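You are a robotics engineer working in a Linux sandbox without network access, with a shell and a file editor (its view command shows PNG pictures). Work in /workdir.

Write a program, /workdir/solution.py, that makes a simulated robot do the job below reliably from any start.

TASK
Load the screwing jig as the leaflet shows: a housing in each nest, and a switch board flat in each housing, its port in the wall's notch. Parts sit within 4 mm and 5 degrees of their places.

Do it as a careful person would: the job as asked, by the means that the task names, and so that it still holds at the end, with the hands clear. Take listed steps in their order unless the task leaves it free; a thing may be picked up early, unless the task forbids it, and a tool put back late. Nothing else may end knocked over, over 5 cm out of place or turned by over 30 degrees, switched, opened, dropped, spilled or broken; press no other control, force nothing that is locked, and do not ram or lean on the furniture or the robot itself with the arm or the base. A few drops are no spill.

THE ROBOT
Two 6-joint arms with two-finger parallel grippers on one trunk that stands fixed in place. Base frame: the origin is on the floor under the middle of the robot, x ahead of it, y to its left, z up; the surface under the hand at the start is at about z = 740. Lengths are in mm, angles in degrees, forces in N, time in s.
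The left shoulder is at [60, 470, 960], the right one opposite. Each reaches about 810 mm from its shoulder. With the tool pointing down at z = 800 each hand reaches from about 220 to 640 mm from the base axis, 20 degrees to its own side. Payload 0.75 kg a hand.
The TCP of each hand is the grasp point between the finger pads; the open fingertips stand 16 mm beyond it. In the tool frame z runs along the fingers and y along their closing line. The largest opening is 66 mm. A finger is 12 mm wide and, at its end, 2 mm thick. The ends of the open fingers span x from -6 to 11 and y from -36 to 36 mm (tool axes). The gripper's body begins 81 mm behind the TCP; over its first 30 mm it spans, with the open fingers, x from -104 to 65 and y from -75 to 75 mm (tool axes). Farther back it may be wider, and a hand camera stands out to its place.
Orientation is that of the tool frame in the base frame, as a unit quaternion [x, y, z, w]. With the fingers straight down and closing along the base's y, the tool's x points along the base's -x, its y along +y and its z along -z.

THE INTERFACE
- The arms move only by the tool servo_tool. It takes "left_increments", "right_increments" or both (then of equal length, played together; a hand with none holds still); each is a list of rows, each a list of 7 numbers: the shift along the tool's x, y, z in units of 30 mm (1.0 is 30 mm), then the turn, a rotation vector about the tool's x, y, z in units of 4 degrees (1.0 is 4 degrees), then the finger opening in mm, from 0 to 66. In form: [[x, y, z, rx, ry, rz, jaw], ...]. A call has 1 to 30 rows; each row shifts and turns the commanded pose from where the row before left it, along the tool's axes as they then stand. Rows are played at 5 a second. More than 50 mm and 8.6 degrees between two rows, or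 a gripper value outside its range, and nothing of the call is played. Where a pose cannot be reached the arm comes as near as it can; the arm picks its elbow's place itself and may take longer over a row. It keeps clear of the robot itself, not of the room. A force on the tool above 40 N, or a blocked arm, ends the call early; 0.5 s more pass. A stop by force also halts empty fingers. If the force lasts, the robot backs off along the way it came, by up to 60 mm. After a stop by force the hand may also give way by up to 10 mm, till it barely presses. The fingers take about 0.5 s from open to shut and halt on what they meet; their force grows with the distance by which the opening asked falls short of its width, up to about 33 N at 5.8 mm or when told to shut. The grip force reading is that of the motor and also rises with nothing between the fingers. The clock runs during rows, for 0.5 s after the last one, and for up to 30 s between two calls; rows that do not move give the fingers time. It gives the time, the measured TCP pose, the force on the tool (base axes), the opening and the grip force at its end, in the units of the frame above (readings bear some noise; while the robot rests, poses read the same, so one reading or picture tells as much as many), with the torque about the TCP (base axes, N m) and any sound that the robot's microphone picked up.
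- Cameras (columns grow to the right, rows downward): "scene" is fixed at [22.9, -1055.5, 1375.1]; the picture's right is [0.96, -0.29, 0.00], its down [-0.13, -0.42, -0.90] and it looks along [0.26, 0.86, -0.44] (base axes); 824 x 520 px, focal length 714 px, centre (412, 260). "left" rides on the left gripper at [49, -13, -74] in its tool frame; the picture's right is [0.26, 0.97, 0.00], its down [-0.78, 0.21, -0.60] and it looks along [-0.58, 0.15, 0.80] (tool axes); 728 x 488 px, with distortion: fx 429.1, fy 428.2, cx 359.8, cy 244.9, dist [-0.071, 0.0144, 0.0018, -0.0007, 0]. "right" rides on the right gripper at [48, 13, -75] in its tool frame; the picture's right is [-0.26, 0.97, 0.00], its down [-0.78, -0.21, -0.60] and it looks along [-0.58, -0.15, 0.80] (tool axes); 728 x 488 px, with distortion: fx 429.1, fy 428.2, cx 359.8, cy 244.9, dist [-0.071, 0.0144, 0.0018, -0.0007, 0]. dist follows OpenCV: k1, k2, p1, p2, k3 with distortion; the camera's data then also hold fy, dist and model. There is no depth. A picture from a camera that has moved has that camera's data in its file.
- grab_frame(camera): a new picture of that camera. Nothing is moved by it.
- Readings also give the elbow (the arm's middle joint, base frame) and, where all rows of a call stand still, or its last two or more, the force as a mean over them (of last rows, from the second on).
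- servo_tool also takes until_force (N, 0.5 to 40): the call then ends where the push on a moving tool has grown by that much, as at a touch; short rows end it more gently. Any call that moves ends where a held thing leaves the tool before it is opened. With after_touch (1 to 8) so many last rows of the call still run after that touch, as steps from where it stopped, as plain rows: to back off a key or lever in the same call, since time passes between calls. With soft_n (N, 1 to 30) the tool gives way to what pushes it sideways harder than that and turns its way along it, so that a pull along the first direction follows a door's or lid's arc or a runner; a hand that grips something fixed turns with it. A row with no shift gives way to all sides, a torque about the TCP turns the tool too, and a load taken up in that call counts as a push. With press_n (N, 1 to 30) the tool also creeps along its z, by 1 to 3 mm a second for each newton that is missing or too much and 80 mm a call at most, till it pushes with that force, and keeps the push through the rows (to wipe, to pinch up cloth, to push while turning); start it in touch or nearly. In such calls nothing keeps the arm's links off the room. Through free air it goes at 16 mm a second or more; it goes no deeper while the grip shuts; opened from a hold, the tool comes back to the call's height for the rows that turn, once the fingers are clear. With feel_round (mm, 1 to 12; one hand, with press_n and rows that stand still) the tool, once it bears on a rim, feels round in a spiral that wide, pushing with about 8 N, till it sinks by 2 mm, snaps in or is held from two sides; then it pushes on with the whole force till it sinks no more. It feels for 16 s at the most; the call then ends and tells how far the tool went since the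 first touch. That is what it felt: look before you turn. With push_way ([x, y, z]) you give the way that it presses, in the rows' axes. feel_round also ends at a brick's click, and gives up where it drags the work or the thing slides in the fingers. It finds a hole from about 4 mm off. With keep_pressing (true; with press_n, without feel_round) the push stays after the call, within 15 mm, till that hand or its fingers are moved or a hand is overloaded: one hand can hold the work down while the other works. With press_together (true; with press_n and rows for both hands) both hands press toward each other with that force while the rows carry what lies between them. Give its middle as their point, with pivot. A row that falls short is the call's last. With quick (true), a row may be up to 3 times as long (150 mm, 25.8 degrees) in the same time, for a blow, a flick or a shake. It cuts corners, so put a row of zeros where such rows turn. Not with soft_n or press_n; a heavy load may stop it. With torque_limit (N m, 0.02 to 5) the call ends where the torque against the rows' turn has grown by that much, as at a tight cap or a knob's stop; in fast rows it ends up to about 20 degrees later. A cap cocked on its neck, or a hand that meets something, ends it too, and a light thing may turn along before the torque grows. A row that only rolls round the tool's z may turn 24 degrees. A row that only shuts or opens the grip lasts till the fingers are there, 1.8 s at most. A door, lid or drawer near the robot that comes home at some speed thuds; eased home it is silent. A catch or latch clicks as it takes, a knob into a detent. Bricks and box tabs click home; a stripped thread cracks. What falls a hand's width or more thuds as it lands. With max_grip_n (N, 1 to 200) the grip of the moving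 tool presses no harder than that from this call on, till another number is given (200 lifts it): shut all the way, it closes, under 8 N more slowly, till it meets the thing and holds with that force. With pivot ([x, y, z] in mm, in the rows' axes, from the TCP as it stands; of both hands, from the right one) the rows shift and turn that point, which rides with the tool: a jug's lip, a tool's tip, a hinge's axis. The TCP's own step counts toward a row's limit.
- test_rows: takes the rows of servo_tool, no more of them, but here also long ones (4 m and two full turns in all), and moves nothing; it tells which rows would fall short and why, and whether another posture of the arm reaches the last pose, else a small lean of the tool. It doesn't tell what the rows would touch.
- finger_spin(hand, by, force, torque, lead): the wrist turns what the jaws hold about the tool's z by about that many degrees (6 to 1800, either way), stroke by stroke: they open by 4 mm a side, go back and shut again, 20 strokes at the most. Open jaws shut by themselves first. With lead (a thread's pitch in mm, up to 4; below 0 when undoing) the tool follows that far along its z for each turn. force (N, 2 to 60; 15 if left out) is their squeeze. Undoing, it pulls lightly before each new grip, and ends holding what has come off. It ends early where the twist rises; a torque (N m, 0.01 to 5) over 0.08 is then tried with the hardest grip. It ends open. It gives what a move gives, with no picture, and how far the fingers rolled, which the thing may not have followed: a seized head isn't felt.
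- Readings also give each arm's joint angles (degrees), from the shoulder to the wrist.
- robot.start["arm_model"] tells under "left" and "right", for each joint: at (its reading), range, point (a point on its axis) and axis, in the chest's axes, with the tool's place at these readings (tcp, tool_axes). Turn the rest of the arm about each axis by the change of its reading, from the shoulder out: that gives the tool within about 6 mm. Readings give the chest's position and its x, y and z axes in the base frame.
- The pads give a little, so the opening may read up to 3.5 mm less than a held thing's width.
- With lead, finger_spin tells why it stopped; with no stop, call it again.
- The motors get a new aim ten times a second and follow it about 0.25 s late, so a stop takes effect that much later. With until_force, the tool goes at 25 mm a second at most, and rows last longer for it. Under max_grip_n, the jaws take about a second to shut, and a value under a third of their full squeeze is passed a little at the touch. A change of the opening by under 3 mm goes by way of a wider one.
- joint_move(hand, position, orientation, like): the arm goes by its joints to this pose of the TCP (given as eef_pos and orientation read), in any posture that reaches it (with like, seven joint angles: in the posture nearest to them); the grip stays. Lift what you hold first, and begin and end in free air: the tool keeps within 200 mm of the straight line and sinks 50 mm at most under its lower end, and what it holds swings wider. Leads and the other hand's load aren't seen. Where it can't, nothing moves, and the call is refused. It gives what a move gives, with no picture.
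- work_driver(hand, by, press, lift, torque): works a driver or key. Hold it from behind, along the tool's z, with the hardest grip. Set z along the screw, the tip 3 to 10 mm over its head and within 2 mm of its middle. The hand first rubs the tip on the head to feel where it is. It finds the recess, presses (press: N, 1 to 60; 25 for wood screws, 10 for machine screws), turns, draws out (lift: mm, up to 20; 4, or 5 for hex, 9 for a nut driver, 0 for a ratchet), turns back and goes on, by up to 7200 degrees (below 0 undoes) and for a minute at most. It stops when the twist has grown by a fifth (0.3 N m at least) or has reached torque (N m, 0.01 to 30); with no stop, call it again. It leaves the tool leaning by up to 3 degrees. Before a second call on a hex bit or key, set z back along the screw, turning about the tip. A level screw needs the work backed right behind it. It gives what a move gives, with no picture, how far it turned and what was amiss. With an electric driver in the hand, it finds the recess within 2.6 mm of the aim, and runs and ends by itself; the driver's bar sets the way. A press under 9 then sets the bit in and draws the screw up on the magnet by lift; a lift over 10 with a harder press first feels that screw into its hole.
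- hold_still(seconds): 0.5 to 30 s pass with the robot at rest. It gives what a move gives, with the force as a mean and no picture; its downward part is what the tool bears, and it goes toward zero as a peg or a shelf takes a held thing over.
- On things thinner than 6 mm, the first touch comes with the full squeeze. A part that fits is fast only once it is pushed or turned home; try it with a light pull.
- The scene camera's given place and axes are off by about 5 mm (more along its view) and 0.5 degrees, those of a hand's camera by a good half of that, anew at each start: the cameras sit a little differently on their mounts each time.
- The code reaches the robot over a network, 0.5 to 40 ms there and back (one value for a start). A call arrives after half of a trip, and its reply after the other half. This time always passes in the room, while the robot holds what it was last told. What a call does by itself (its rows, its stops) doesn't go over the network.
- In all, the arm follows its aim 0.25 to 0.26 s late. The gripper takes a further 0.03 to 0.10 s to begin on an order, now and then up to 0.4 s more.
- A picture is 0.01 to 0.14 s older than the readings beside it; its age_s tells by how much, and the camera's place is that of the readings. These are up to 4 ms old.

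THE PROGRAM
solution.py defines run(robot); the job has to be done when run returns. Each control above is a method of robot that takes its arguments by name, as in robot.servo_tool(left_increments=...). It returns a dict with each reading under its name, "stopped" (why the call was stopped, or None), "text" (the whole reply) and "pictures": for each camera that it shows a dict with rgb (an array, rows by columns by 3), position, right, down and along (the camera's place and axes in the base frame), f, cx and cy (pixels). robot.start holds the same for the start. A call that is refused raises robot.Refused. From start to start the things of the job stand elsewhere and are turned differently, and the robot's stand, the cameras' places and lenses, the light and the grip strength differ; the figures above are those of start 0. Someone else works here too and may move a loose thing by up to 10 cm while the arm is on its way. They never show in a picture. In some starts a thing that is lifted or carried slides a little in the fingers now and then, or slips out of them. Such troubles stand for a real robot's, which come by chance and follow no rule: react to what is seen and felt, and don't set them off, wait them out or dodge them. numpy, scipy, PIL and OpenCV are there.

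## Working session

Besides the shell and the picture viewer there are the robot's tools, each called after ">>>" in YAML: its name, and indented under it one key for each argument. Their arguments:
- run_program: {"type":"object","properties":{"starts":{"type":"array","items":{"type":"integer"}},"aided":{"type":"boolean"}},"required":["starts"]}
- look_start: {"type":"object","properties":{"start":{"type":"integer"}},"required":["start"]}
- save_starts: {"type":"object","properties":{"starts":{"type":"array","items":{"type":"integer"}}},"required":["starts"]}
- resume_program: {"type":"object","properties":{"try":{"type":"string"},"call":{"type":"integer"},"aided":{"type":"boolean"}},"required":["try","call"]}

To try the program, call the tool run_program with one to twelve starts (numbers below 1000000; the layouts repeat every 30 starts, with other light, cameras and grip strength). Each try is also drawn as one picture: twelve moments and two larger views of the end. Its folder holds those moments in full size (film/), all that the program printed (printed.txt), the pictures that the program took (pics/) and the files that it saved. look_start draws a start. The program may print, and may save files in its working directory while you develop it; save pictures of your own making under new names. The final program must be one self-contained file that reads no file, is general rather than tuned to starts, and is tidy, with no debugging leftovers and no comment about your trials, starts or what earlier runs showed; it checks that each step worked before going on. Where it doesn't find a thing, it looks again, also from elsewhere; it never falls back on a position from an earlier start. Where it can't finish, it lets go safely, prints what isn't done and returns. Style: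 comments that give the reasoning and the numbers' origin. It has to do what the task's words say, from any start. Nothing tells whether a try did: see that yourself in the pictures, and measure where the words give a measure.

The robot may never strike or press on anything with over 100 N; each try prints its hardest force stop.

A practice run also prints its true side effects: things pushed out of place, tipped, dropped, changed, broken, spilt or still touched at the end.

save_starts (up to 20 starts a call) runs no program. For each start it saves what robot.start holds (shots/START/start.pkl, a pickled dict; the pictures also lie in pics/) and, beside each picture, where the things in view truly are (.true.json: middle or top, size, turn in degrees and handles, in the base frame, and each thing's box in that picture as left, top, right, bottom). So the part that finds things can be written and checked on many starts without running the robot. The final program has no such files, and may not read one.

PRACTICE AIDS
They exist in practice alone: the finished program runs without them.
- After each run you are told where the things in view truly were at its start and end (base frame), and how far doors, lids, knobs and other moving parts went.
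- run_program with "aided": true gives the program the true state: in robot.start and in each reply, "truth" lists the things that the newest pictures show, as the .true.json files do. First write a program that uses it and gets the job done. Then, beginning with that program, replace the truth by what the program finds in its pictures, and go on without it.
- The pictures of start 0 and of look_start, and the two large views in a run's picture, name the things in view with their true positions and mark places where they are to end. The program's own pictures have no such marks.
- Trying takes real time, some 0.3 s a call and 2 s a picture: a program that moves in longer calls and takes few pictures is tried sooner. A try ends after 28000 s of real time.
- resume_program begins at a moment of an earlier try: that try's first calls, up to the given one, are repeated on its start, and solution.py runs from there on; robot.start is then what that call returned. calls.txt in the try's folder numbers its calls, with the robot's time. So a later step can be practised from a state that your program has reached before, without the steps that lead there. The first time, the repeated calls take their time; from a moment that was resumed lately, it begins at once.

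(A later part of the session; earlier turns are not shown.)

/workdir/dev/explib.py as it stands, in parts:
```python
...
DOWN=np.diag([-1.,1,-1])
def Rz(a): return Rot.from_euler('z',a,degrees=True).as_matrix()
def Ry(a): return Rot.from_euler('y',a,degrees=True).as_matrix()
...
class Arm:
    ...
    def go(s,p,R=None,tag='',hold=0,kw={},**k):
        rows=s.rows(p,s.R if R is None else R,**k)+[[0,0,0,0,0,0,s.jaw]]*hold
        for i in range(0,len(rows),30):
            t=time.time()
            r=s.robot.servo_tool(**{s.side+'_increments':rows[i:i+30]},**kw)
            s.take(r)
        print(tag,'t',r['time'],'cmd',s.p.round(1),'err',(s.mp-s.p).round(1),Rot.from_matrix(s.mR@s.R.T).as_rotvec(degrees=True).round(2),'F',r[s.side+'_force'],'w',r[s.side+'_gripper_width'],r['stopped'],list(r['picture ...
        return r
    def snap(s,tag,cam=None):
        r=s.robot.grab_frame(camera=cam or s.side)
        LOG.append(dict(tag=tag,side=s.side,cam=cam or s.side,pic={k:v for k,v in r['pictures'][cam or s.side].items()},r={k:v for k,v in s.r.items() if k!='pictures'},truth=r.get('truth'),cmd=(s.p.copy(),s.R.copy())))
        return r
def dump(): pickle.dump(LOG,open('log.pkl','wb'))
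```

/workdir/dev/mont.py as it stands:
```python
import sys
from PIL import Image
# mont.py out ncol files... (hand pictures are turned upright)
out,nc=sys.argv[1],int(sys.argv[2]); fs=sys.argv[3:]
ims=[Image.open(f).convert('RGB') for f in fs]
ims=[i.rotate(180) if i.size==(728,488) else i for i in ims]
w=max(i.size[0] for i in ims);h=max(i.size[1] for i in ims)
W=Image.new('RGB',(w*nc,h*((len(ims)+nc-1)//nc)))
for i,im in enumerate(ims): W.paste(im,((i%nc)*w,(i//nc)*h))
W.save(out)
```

View /tmp/m0.png

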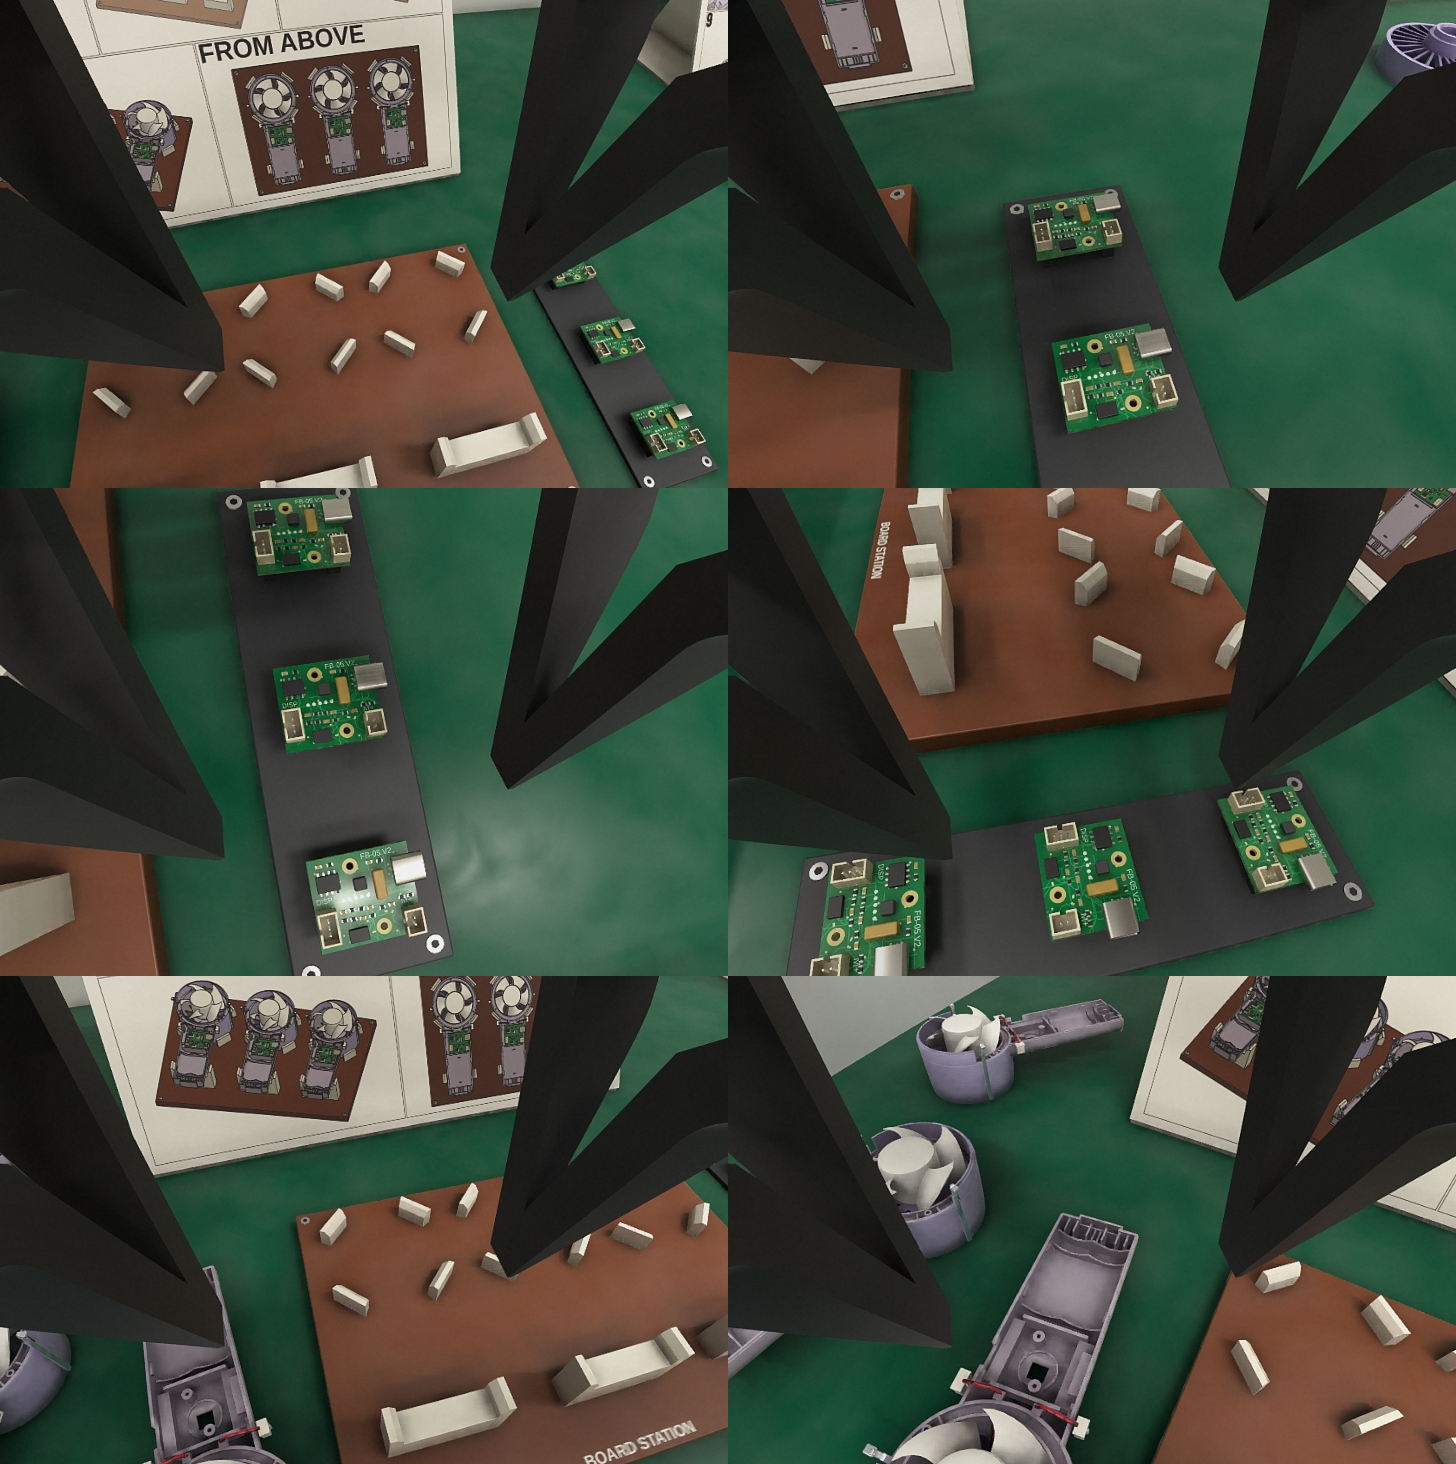

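```bash
cd /workdir; cat > dev/geo.py <<'EOF'
import numpy as np, pickle, cv2, json
def Kd(c):
    K=np.array([[c['f'],0,c['cx']],[0,c.get('fy',c['f']),c['cy']],[0,0,1.]]); return K,np.array(c.get('dist',np.zeros(5)),float)
def camR(c): 
    R=np.array([c['right'],c['down'],c['along']],float).T
    u,s,v=np.linalg.svd(R); return u@v
def ray(c,uv):
    K,d=Kd(c); n=cv2.undistortPoints(np.array(uv,float).reshape(-1,1,2),K,d).reshape(-1,2)
    return np.c_[n,np.ones(len(n))]@camR(c).T
def onz(c,uv,z):
    r=ray(c,uv); p=np.array(c['position']); return p+r*((z-p[2])/r[:,2])[:,None]
def start(s): return pickle.load(open(f'/workdir/shots/{s}/start.pkl','rb'))
EOF
python3 -c "
import sys; sys.path.insert(0,'dev')
from geo import *
for z in [780,800,820,840,860,880]:
    print(z, onz(start(0)['pictures']['scene'],[(310,235),(412,518)],z)[:,:2].round().tolist(), onz(start(3)['pictures']['scene'],[(1415-824,702),(1455-824,1039-520+520-520)],z)[:,:2].round().tolist(), onz(start(5)['pictures']['scene'],[(1035-824,519),(1495-824,1298-1040)],z)[:,:2].round().tolist(), onz(start(3)['pictures']['scene'],[(1415-824,702-520)],z)[:,:2].round().tolist())
"

```

```text
780 [[211.0, 278.0], [190.0, -505.0]] [[220.0, 519.0], [184.0, 357.0]] [[243.0, 230.0], [233.0, -612.0]] [[178.0, -836.0]]
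800 [[205.0, 233.0], [185.0, -523.0]] [[222.0, 535.0], [188.0, 381.0]] [[223.0, 238.0], [214.0, -569.0]] [[183.0, -748.0]]
820 [[198.0, 188.0], [179.0, -542.0]] [[224.0, 551.0], [192.0, 406.0]] [[204.0, 247.0], [195.0, -526.0]] [[187.0, -659.0]]
840 [[192.0, 143.0], [173.0, -560.0]] [[226.0, 567.0], [196.0, 430.0]] [[184.0, 256.0], [175.0, -483.0]] [[192.0, -571.0]]
860 [[186.0, 99.0], [168.0, -579.0]] [[229.0, 582.0], [200.0, 455.0]] [[164.0, 264.0], [156.0, -440.0]] [[196.0, -483.0]]
880 [[179.0, 54.0], [162.0, -597.0]] [[231.0, 598.0], [205.0, 479.0]] [[144.0, 273.0], [136.0, -397.0]] [[201.0, -394.0]]
```

```bash
cd /workdir; cat >> dev/explib.py <<'EOF'
def view(arm,target,az,el,dist,tag):
    """TCP on the line of sight: camera dist mm from target, looking along azimuth az, elevation el down."""
    R=Rz(az)@Ry(el-53)@DOWN
    sg=1 if arm.side=='right' else -1
    al=R@np.array([-0.58,-0.15*sg,0.80]); cam=np.array(target)-al*dist
    p=cam-R@np.array([48,13*sg,-75])
    return p,R
def visit(arm,target,views,tag,up=880):
    for az,el,dist in views:
        p,R=view(arm,target,az,el,dist,tag)
        big=np.linalg.norm(Rot.from_matrix(arm.R.T@R).as_rotvec(degrees=True))>40 or np.linalg.norm(p-arm.p)>60
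        if big and arm.p[2]<up-30:
            arm.go([arm.p[0],arm.p[1],up-30],None,'up')
        if big: arm.go([p[0],p[1],max(p[2],up-30)],R,'over')
        arm.go(p,R,f'{tag} {az} {el} {dist}',hold=1); arm.snap(f'{tag} {az} {el} {dist}')
EOF
cat > dev/e2.py <<'EOF'
def run(robot):
    a=Arm(robot,'right'); b=Arm(robot,'left')
    a.go([330,-330,950],DOWN,'away')
    T=[322,113,775]
    visit(b,T,[(0,88,190),(0,88,135),(0,70,135),(0,53,135),(-45,53,135),(-90,53,135),(-90,35,140),(-90,70,135),(-135,53,135),(-170,60,140),(-90,53,200),(0,53,200),(45,53,135),(90,53,135),(90,35,140)],'house')
    b.go([300,250,950],Rz(45)@DOWN,'away'); b.go([300,350,950],DOWN,'away')
    T=[365,-429,755]
    visit(a,T,[(0,88,125),(0,70,125),(0,53,130),(45,53,130),(90,53,130),(90,30,140),(45,30,140),(-45,53,130),(-90,53,130),(-90,35,150),(-135,53,130)],'board')
    a.go([330,-400,900],DOWN,'up')
    T=[365,-250,755]
    visit(a,T,[(0,88,300),(0,53,280),(45,53,280),(90,53,280),(90,35,250),(-45,53,280),(-80,53,280)],'jig')
    visit(a,[350,-330,760],[(0,80,170),(0,55,170),(60,50,170),(100,40,170),(-60,50,170)],'nest')
    a.go([330,-280,900],DOWN,'up')
    visit(a,[565,-270,800],[(0,35,190)],'leaf')
    visit(a,[565,-120,800],[(0,35,190)],'leaf')
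    dump()
EOF
cat dev/explib.py dev/e2.py > solution.py
```

```text
(no output)
```

>>> run_program:
  starts: [2]
  aided: true

```text
start 2: the program ran to its end; ended at 153 s after 128 calls; force stops 0; side effects: none; picture: runs/005_start2/film.png
truly, at the start (base frame, mm): open fan housing middle [329.0, -27.0, 765.0], turned -83.0 degrees; switch board middle [303.0, -429.0, 755.0], turned -90.0 degrees; open fan housing middle [314.0, 113.0, 765.0], turned -89.0 degrees; switch board middle [365.0, -429.0, 755.0], turned -90.0 degrees; open fan housing middle [425.0, 229.0, 765.0], turned -82.0 degrees; switch board middle [427.0, -429.0, 755.0], turned -90.0 degrees; right spare rotor middle [377.0, -21.0, 780.0], turned to 0.0 degrees (shut 0.0, open 360.0); middle spare rotor middle [362.0, 113.0, 780.0], turned to -0.0 degrees (shut 0.0, open 360.0); left spare rotor middle [473.0, 236.0, 780.0], turned to -0.0 degrees (shut 0.0, open 360.0); leaflet middle [623.0, -197.0, 873.0], turned -91.0 degrees
truly, at the end (base frame, mm): open fan housing middle [329.0, -27.0, 765.0], turned -83.0 degrees; switch board middle [303.0, -429.0, 755.0], turned -90.0 degrees; open fan housing middle [311.0, 117.0, 765.0], turned -92.0 degrees; switch board middle [365.0, -429.0, 755.0], turned -90.0 degrees; open fan housing middle [425.0, 229.0, 765.0], turned -82.0 degrees; switch board middle [427.0, -429.0, 755.0], turned -90.0 degrees; right spare rotor middle [377.0, -21.0, 780.0], turned to 0.0 degrees (shut 0.0, open 360.0); leaflet middle [623.0, -197.0, 873.0], turned -91.0 degrees; middle spare rotor middle [360.0, 115.0, 780.0], turned to 5.1 degrees (shut 0.0, open 360.0); left spare rotor middle [473.0, 236.0, 780.0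], turned to -0.0 degrees (shut 0.0, open 360.0)
truly, parts that move: right spare rotor turns from 0 (shut) to 360 (open) degrees: 0 at the start, 0 to 0 on the way, 0 at the end; middle spare rotor turns from 0 (shut) to 360 (open) degrees: -0 at the start, -0 to 5.4 on the way, 5.1 at the end; left spare rotor turns from 0 (shut) to 360 (open) degrees: -0 at the start, -0 to -0 on the way, -0 at the end
04. ] err [-0.5 -3.   0.4] [0.26 0.02 0.44] F [-4.9, -7.0, -0.5] w 66.0 None [] 2.0
jig -45 53 280 t 118.2 cmd [ 304.6 -148.6  904. ] err [-0.7 -2.6  0. ] [0.13 0.32 0.08] F [-5.3, -8.1, -0.7] w 66.0 None [] 0.6
over t 120.0 cmd [ 373.7 -132.3  904. ] err [-4.6 -1.6 -0.2] [0.31 0.19 0.55] F [-7.5, -8.1, -0.6] w 66.0 None [] 0.7
jig -80 53 280 t 121.0 cmd [ 373.7 -132.3  904. ] err [-4.4 -1.4 -0.1] [0.31 0.19 0.55] F [-6.9, -7.3, -0.4] w 66.0 None [] 0.4
over t 124.3 cmd [ 332.6 -317.5  850. ] err [-0.7  3.9  1.4] [ 1.   -0.4  -0.24] F [1.2, 1.0, 2.3] w 66.0 None [] 1.4
nest 0 80 170 t 125.3 cmd [ 332.6 -317.5  837.3] err [-0.3  3.3  1.7] [ 1.03 -0.4  -0.13] F [1.9, 1.8, 2.3] w 66.0 None [] 0.6
nest 0 55 170 t 127.1 cmd [ 301.6 -317.5  822.7] err [-0.7  2.1 -2.3] [0.57 0.75 0.1 ] F [6.3, 2.5, -3.5] w 66.0 None [] 0.7
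up t 128.1 cmd [ 301.6 -317.5  850. ] err [-5.5 -1.  -6.7] [0.35 1.09 0.22] F [-0.5, -1.0, -6.6] w 66.0 None [] 0.5
over t 130.8 cmd [ 312.3 -370.3  850. ] err [-2.   3.9 -3. ] [0.79 0.68 0.03] F [7.0, 3.6, -3.3] w 66.0 None [] 1.1
nest 60 50 170 t 132.0 cmd [ 312.3 -370.3  818.3] err [0.6 4.8 2. ] [ 1.25 -0.12  0.07] F [1.8, 1.7, 4.8] w 66.0 None [] 0.5
up t 133.0 cmd [ 312.3 -370.3  850. ] err [-5.5  2.4 -5.8] [0.7  1.28 0.35] F [-1.2, 0.8, -6.0] w 66.0 None [] 0.4
over t 134.9 cmd [ 348.6 -394.2  850. ] err [-5.   3.6 -1.7] [1.15 0.41 0.16] F [-6.6, 1.2, 0.8] w 66.0 None [] 0.9
nest 100 40 170 t 136.1 cmd [ 348.6 -394.2  808.1] err [1.2 4.6 0.7] [ 1.3  -0.28 -0.08] F [2.3, 0.2, 4.3] w 66.0 None [] 0.5
up t 137.0 cmd [ 348.6 -394.2  850. ] err [-6.2  3.6 -7.8] [1.16 1.3  0.26] F [-1.2, 1.1, -4.9] w 66.0 None [] 0.4
over t 143.0 cmd [ 334.  -277.2  850. ] err [-3.6 -2.1 -0.3] [0.67 0.24 0.41] F [-5.3, -6.2, 0.4] w 66.0 None [] 2.3
nest -60 50 170 t 144.1 cmd [ 334.  -277.2  818.3] err [1.3 2.9 3. ] [ 0.8  -0.24  0.11] F [2.0, -0.3, 3.8] w 66.0 None [] 0.7
up t 147.0 cmd [ 330. -280.  900.] err [-5.   0.1 -7.6] [0.   1.03 0.11] F [-1.4, -0.4, -5.6] w 66.0 None [] 1.1
over t 149.0 cmd [ 482.  -254.5  854. ] err [-5.5  1.  -2.4] [0.36 0.98 0.64] F [-7.8, -4.7, 2.2] w 66.0 None [] 0.8
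leaf 0 35 190 t 149.9 cmd [ 482.  -254.5  854. ] err [-4.5  1.2 -2.3] [0.36 0.86 0.64] F [-7.7, -4.3, 1.7] w 66.0 None [] 0.4
over t 151.7 cmd [ 482.  -104.5  854. ] err [-3.9 -2.  -3.2] [0.06 0.62 0.36] F [-7.9, -8.7, 1.2] w 66.0 None [] 0.7
leaf 0 35 190 t 152.6 cmd [ 482.  -104.5  854. ] err [-3.5 -1.7 -2.9] [0.08 0.62 0.24] F [-9.2, -9.2, 0.3] w 66.0 None [] 0.6
```

```bash
cd /workdir; python3 -c "
import pickle
from PIL import Image
L=pickle.load(open('runs/005_start2/log.pkl','rb'))
import os; os.makedirs('v2',exist_ok=True)
for i,l in enumerate(L):
    print(i,l['tag'],end='; '); Image.fromarray(l['pic']['rgb']).save(f'v2/{i}.png')
"; cd v2; python3 ../dev/mont.py /tmp/m0.png 2 0.png 1.png 3.png 6.png 7.png 14.png
```

```text
0 house 0 88 190; 1 house 0 88 135; 2 house 0 70 135; 3 house 0 53 135; 4 house -45 53 135; 5 house -90 53 135; 6 house -90 35 140; 7 house -90 70 135; 8 house -135 53 135; 9 house -170 60 140; 10 house -90 53 200; 11 house 0 53 200; 12 house 45 53 135; 13 house 90 53 135; 14 house 90 35 140; 15 board 0 88 125; 16 board 0 70 125; 17 board 0 53 130; 18 board 45 53 130; 19 board 90 53 130; 20 board 90 30 140; 21 board 45 30 140; 22 board -45 53 130; 23 board -90 53 130; 24 board -90 35 150; 25 board -135 53 130; 26 jig 0 88 300; 27 jig 0 53 280; 28 jig 45 53 280; 29 jig 90 53 280; 30 jig 90 35 250; 31 jig -45 53 280; 32 jig -80 53 280; 33 nest 0 80 170; 34 nest 0 55 170; 35 nest 60 50 170; 36 nest 100 40 170; 37 nest -60 50 170; 38 leaf 0 35 190; 39 leaf 0 35 190; 
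```

View /tmp/m0.png

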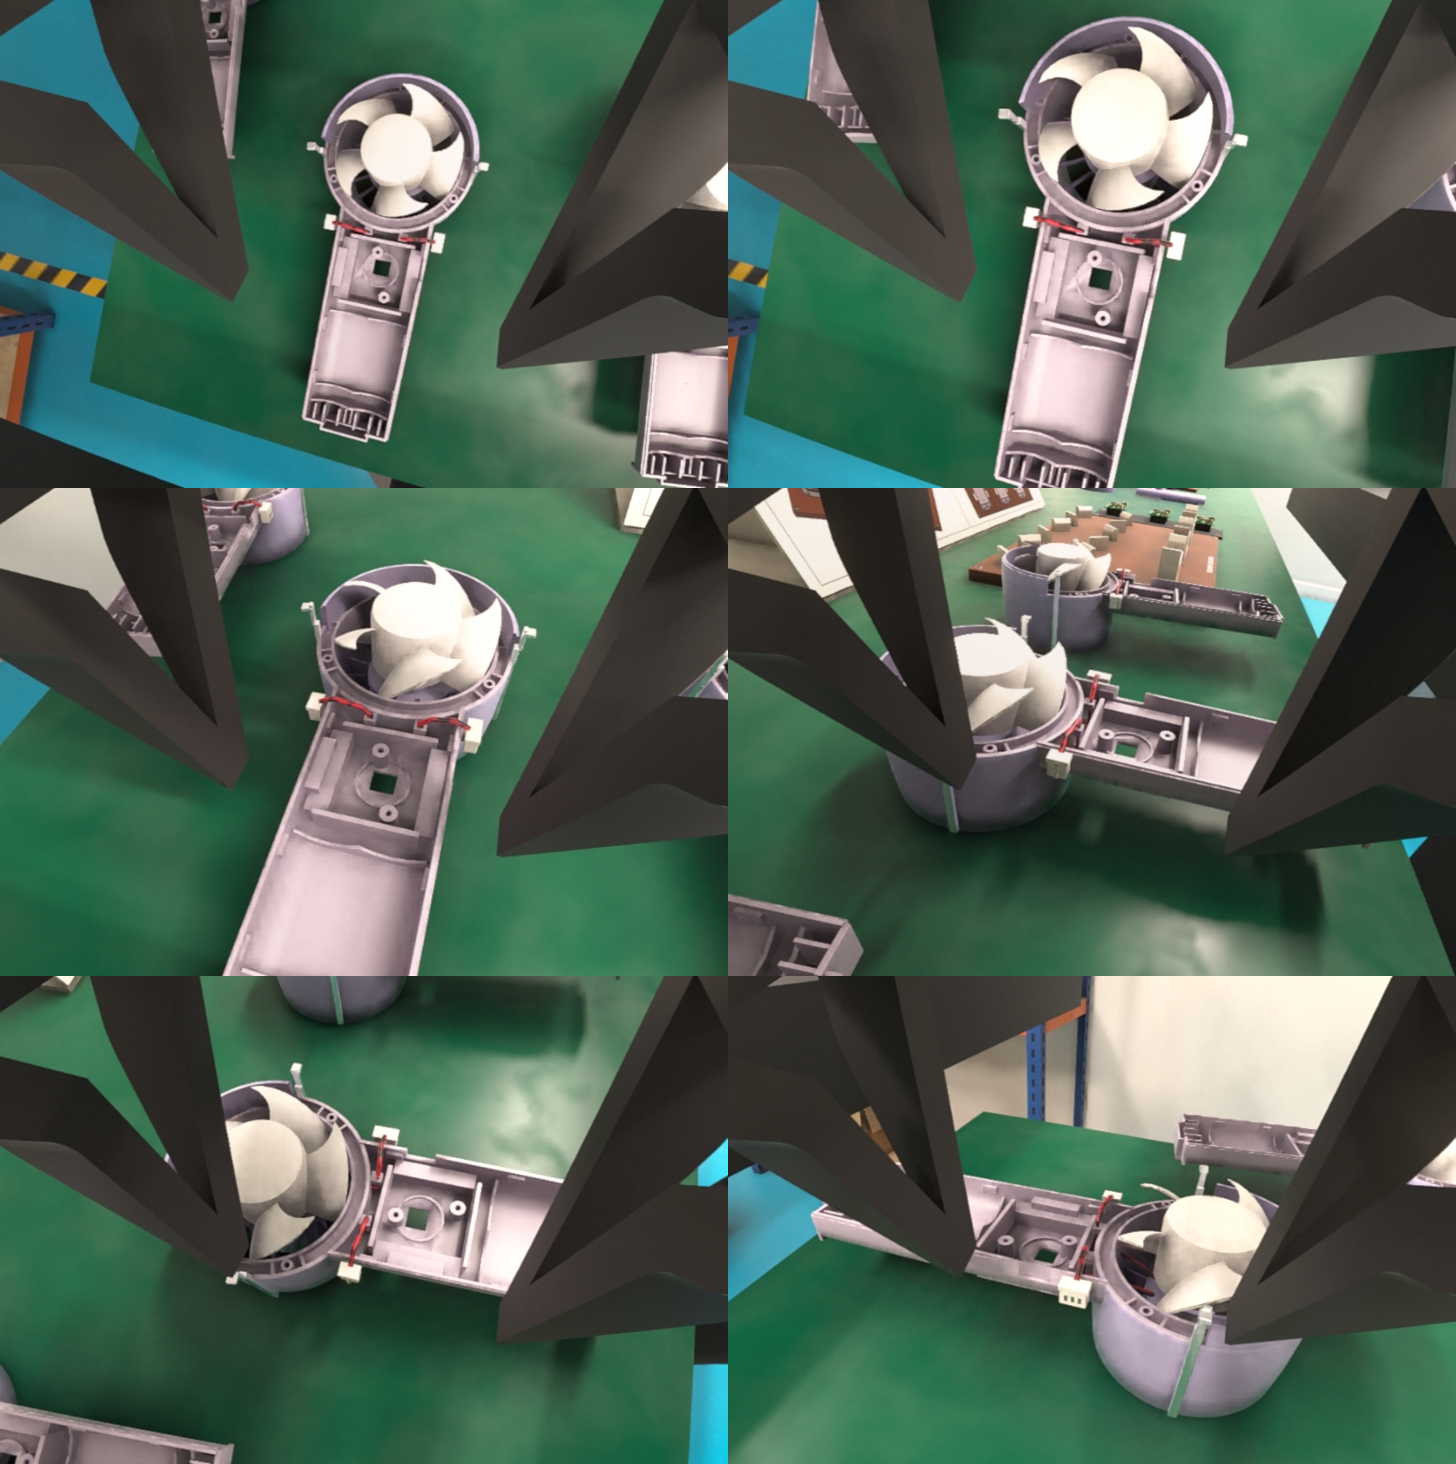

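```bash
cd /workdir; cat > dev/crop.py <<'EOF'
import sys, cv2, numpy as np
# crop.py out ncol scale file:x0,y0,w,h ...   (coordinates in the upright picture; ticks every 10 px)
out,nc,sc=sys.argv[1],int(sys.argv[2]),int(sys.argv[3]); T=[]
for a in sys.argv[4:]:
    f,b=a.split(':'); x,y,w,h=map(int,b.split(','))
    im=cv2.imread(f)
    if im.shape[:2]==(488,728): im=im[::-1,::-1]
    c=cv2.resize(np.ascontiguousarray(im[y:y+h,x:x+w]),None,fx=sc,fy=sc,interpolation=cv2.INTER_CUBIC)
    for u in range((x+19)//20*20,x+w,20):
        X=int((u-x+.5)*sc); cv2.line(c,(X,0),(X,6),(0,255,255),1); cv2.putText(c,str(u),(X-12,18),0,.35,(0,255,255),1)
    for v in range((y+19)//20*20,y+h,20):
        Y=int((v-y+.5)*sc); cv2.line(c,(0,Y),(6,Y),(0,255,255),1); cv2.putText(c,str(v),(8,Y+4),0,.35,(0,255,255),1)
    T.append(c)
H=max(t.shape[0] for t in T);W=max(t.shape[1] for t in T)
O=np.zeros((H*((len(T)+nc-1)//nc),W*nc,3),np.uint8)
for i,t in enumerate(T): O[i//nc*H:i//nc*H+t.shape[0],i%nc*W:i%nc*W+t.shape[1]]=t
cv2.imwrite(out,O)
EOF
cd v2; python3 ../dev/crop.py /tmp/m0.png 2 4 1.png:280,190,190,170 3.png:290,195,200,180 6.png:300,165,200,170 14.png:210,180,200,170;  python3 ../dev/crop.py /tmp/m1.png 3 3 15.png:280,160,180,170 17.png:280,160,180,170 19.png:280,160,180,170 20.png:280,160,180,170 21.png:280,160,180,170 24.png:280,160,180,170
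```

```text
(no output)
```

View /tmp/m0.png

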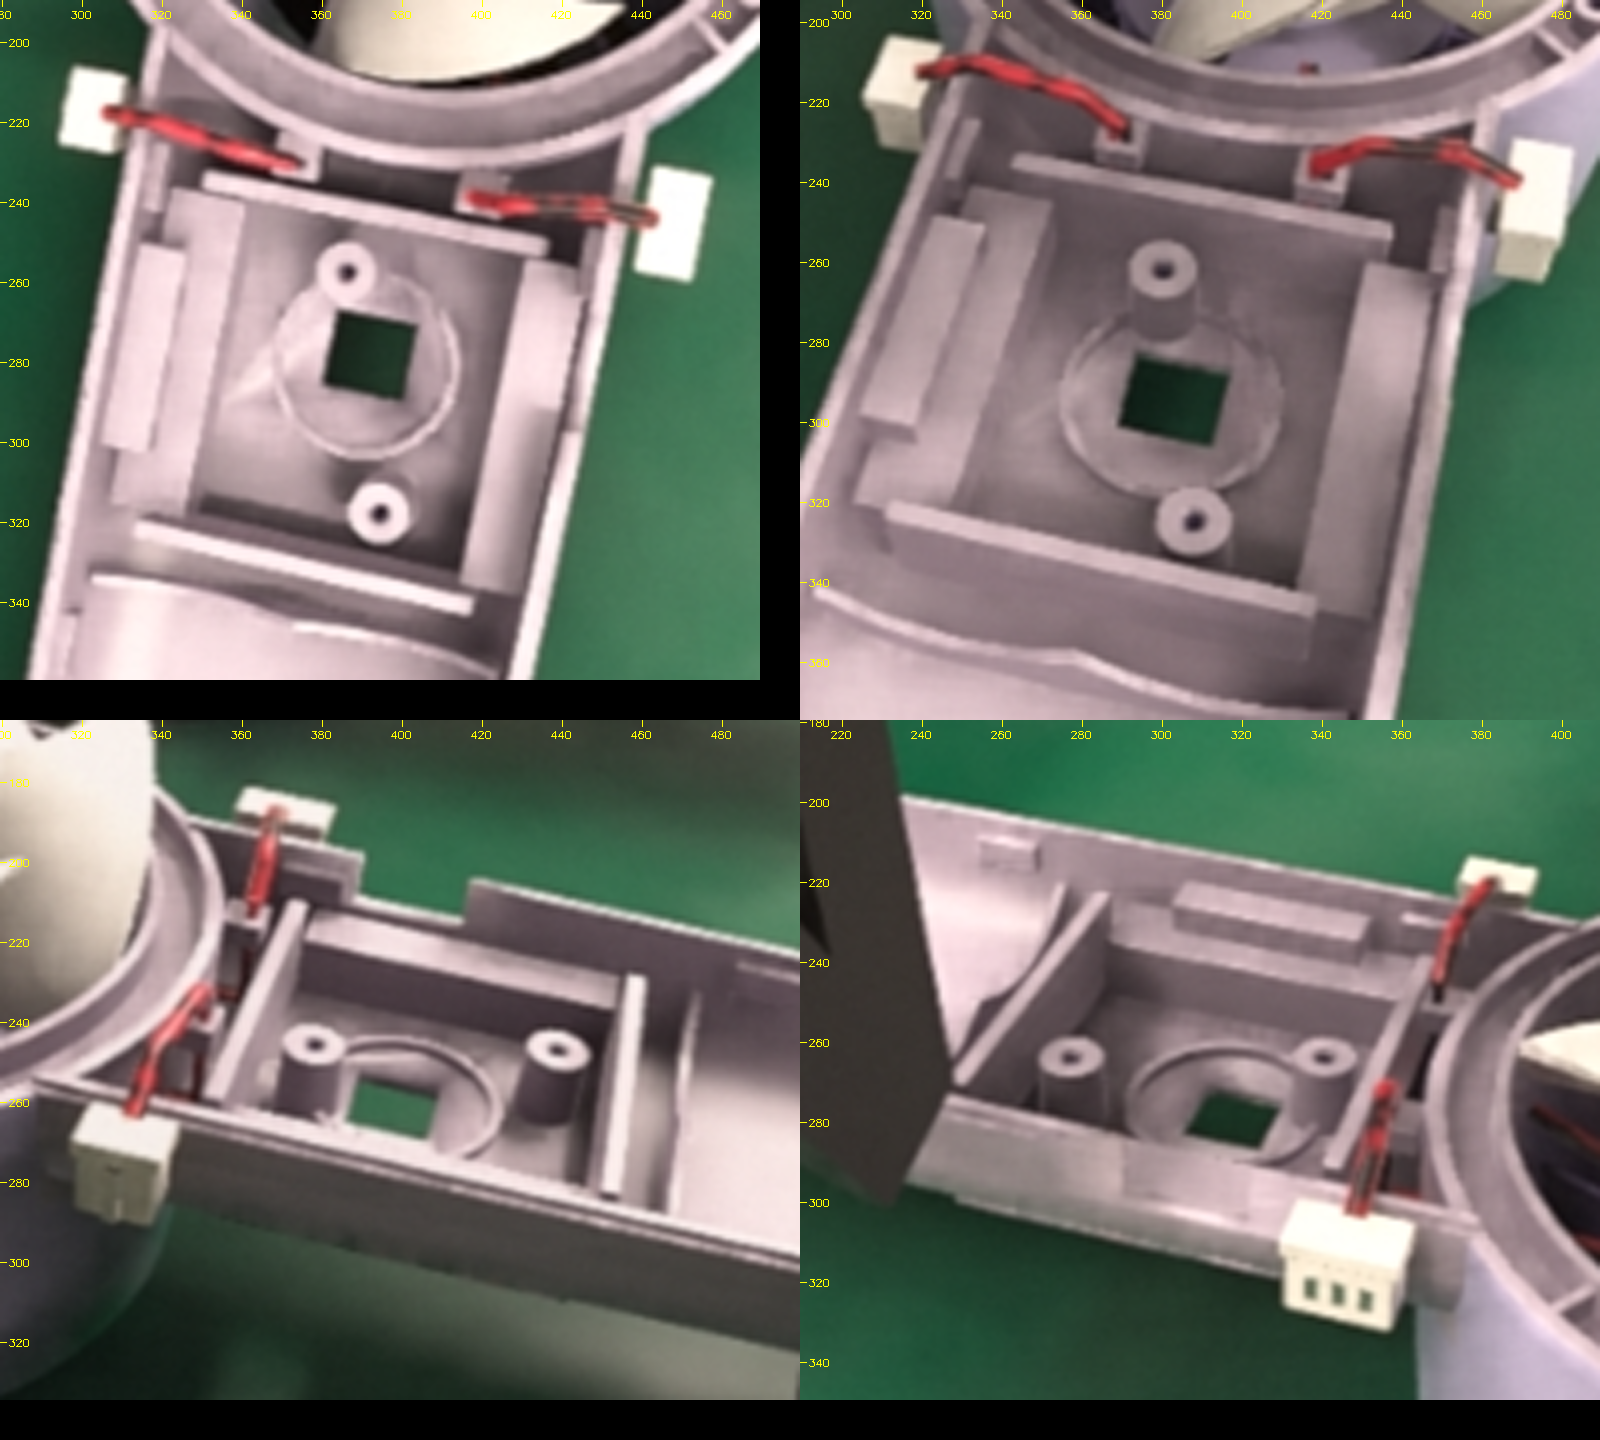

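View /tmp/m1.png

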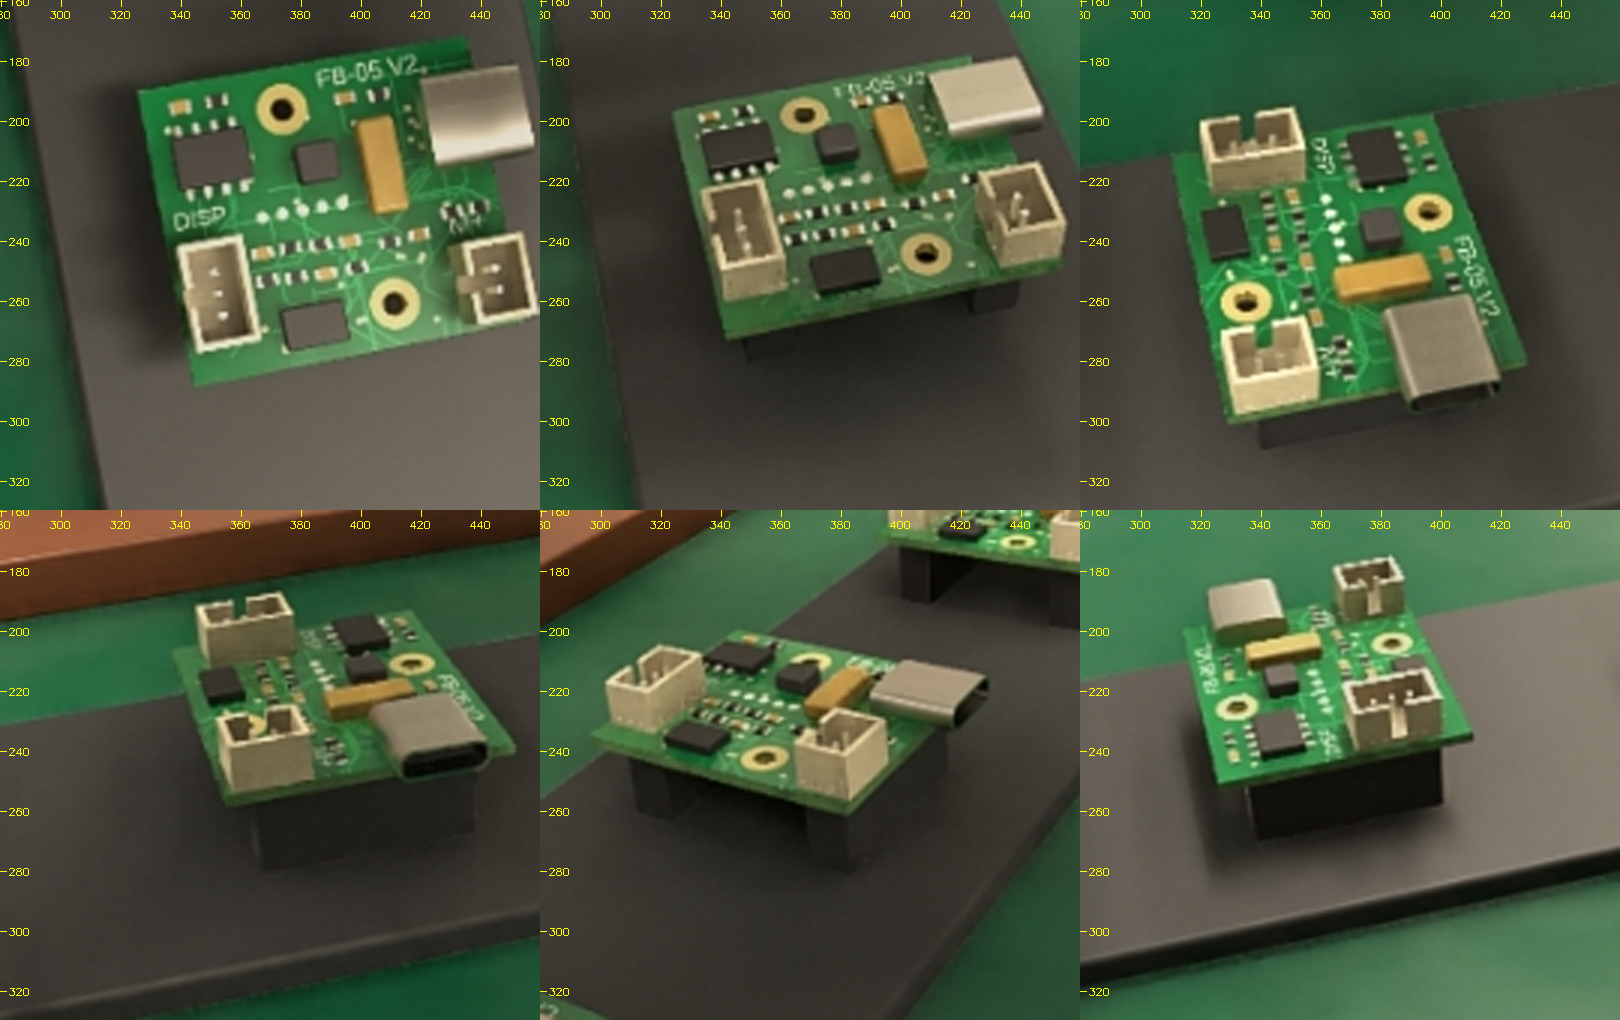

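```bash
cd /workdir/v2; python3 ../dev/crop.py /tmp/m0.png 2 3 0.png:270,60,260,200 0.png:250,250,260,200 11.png:250,100,260,200 11.png:220,280,260,200 10.png:200,150,260,200 10.png:330,150,260,200
```

```text
(no output)
```

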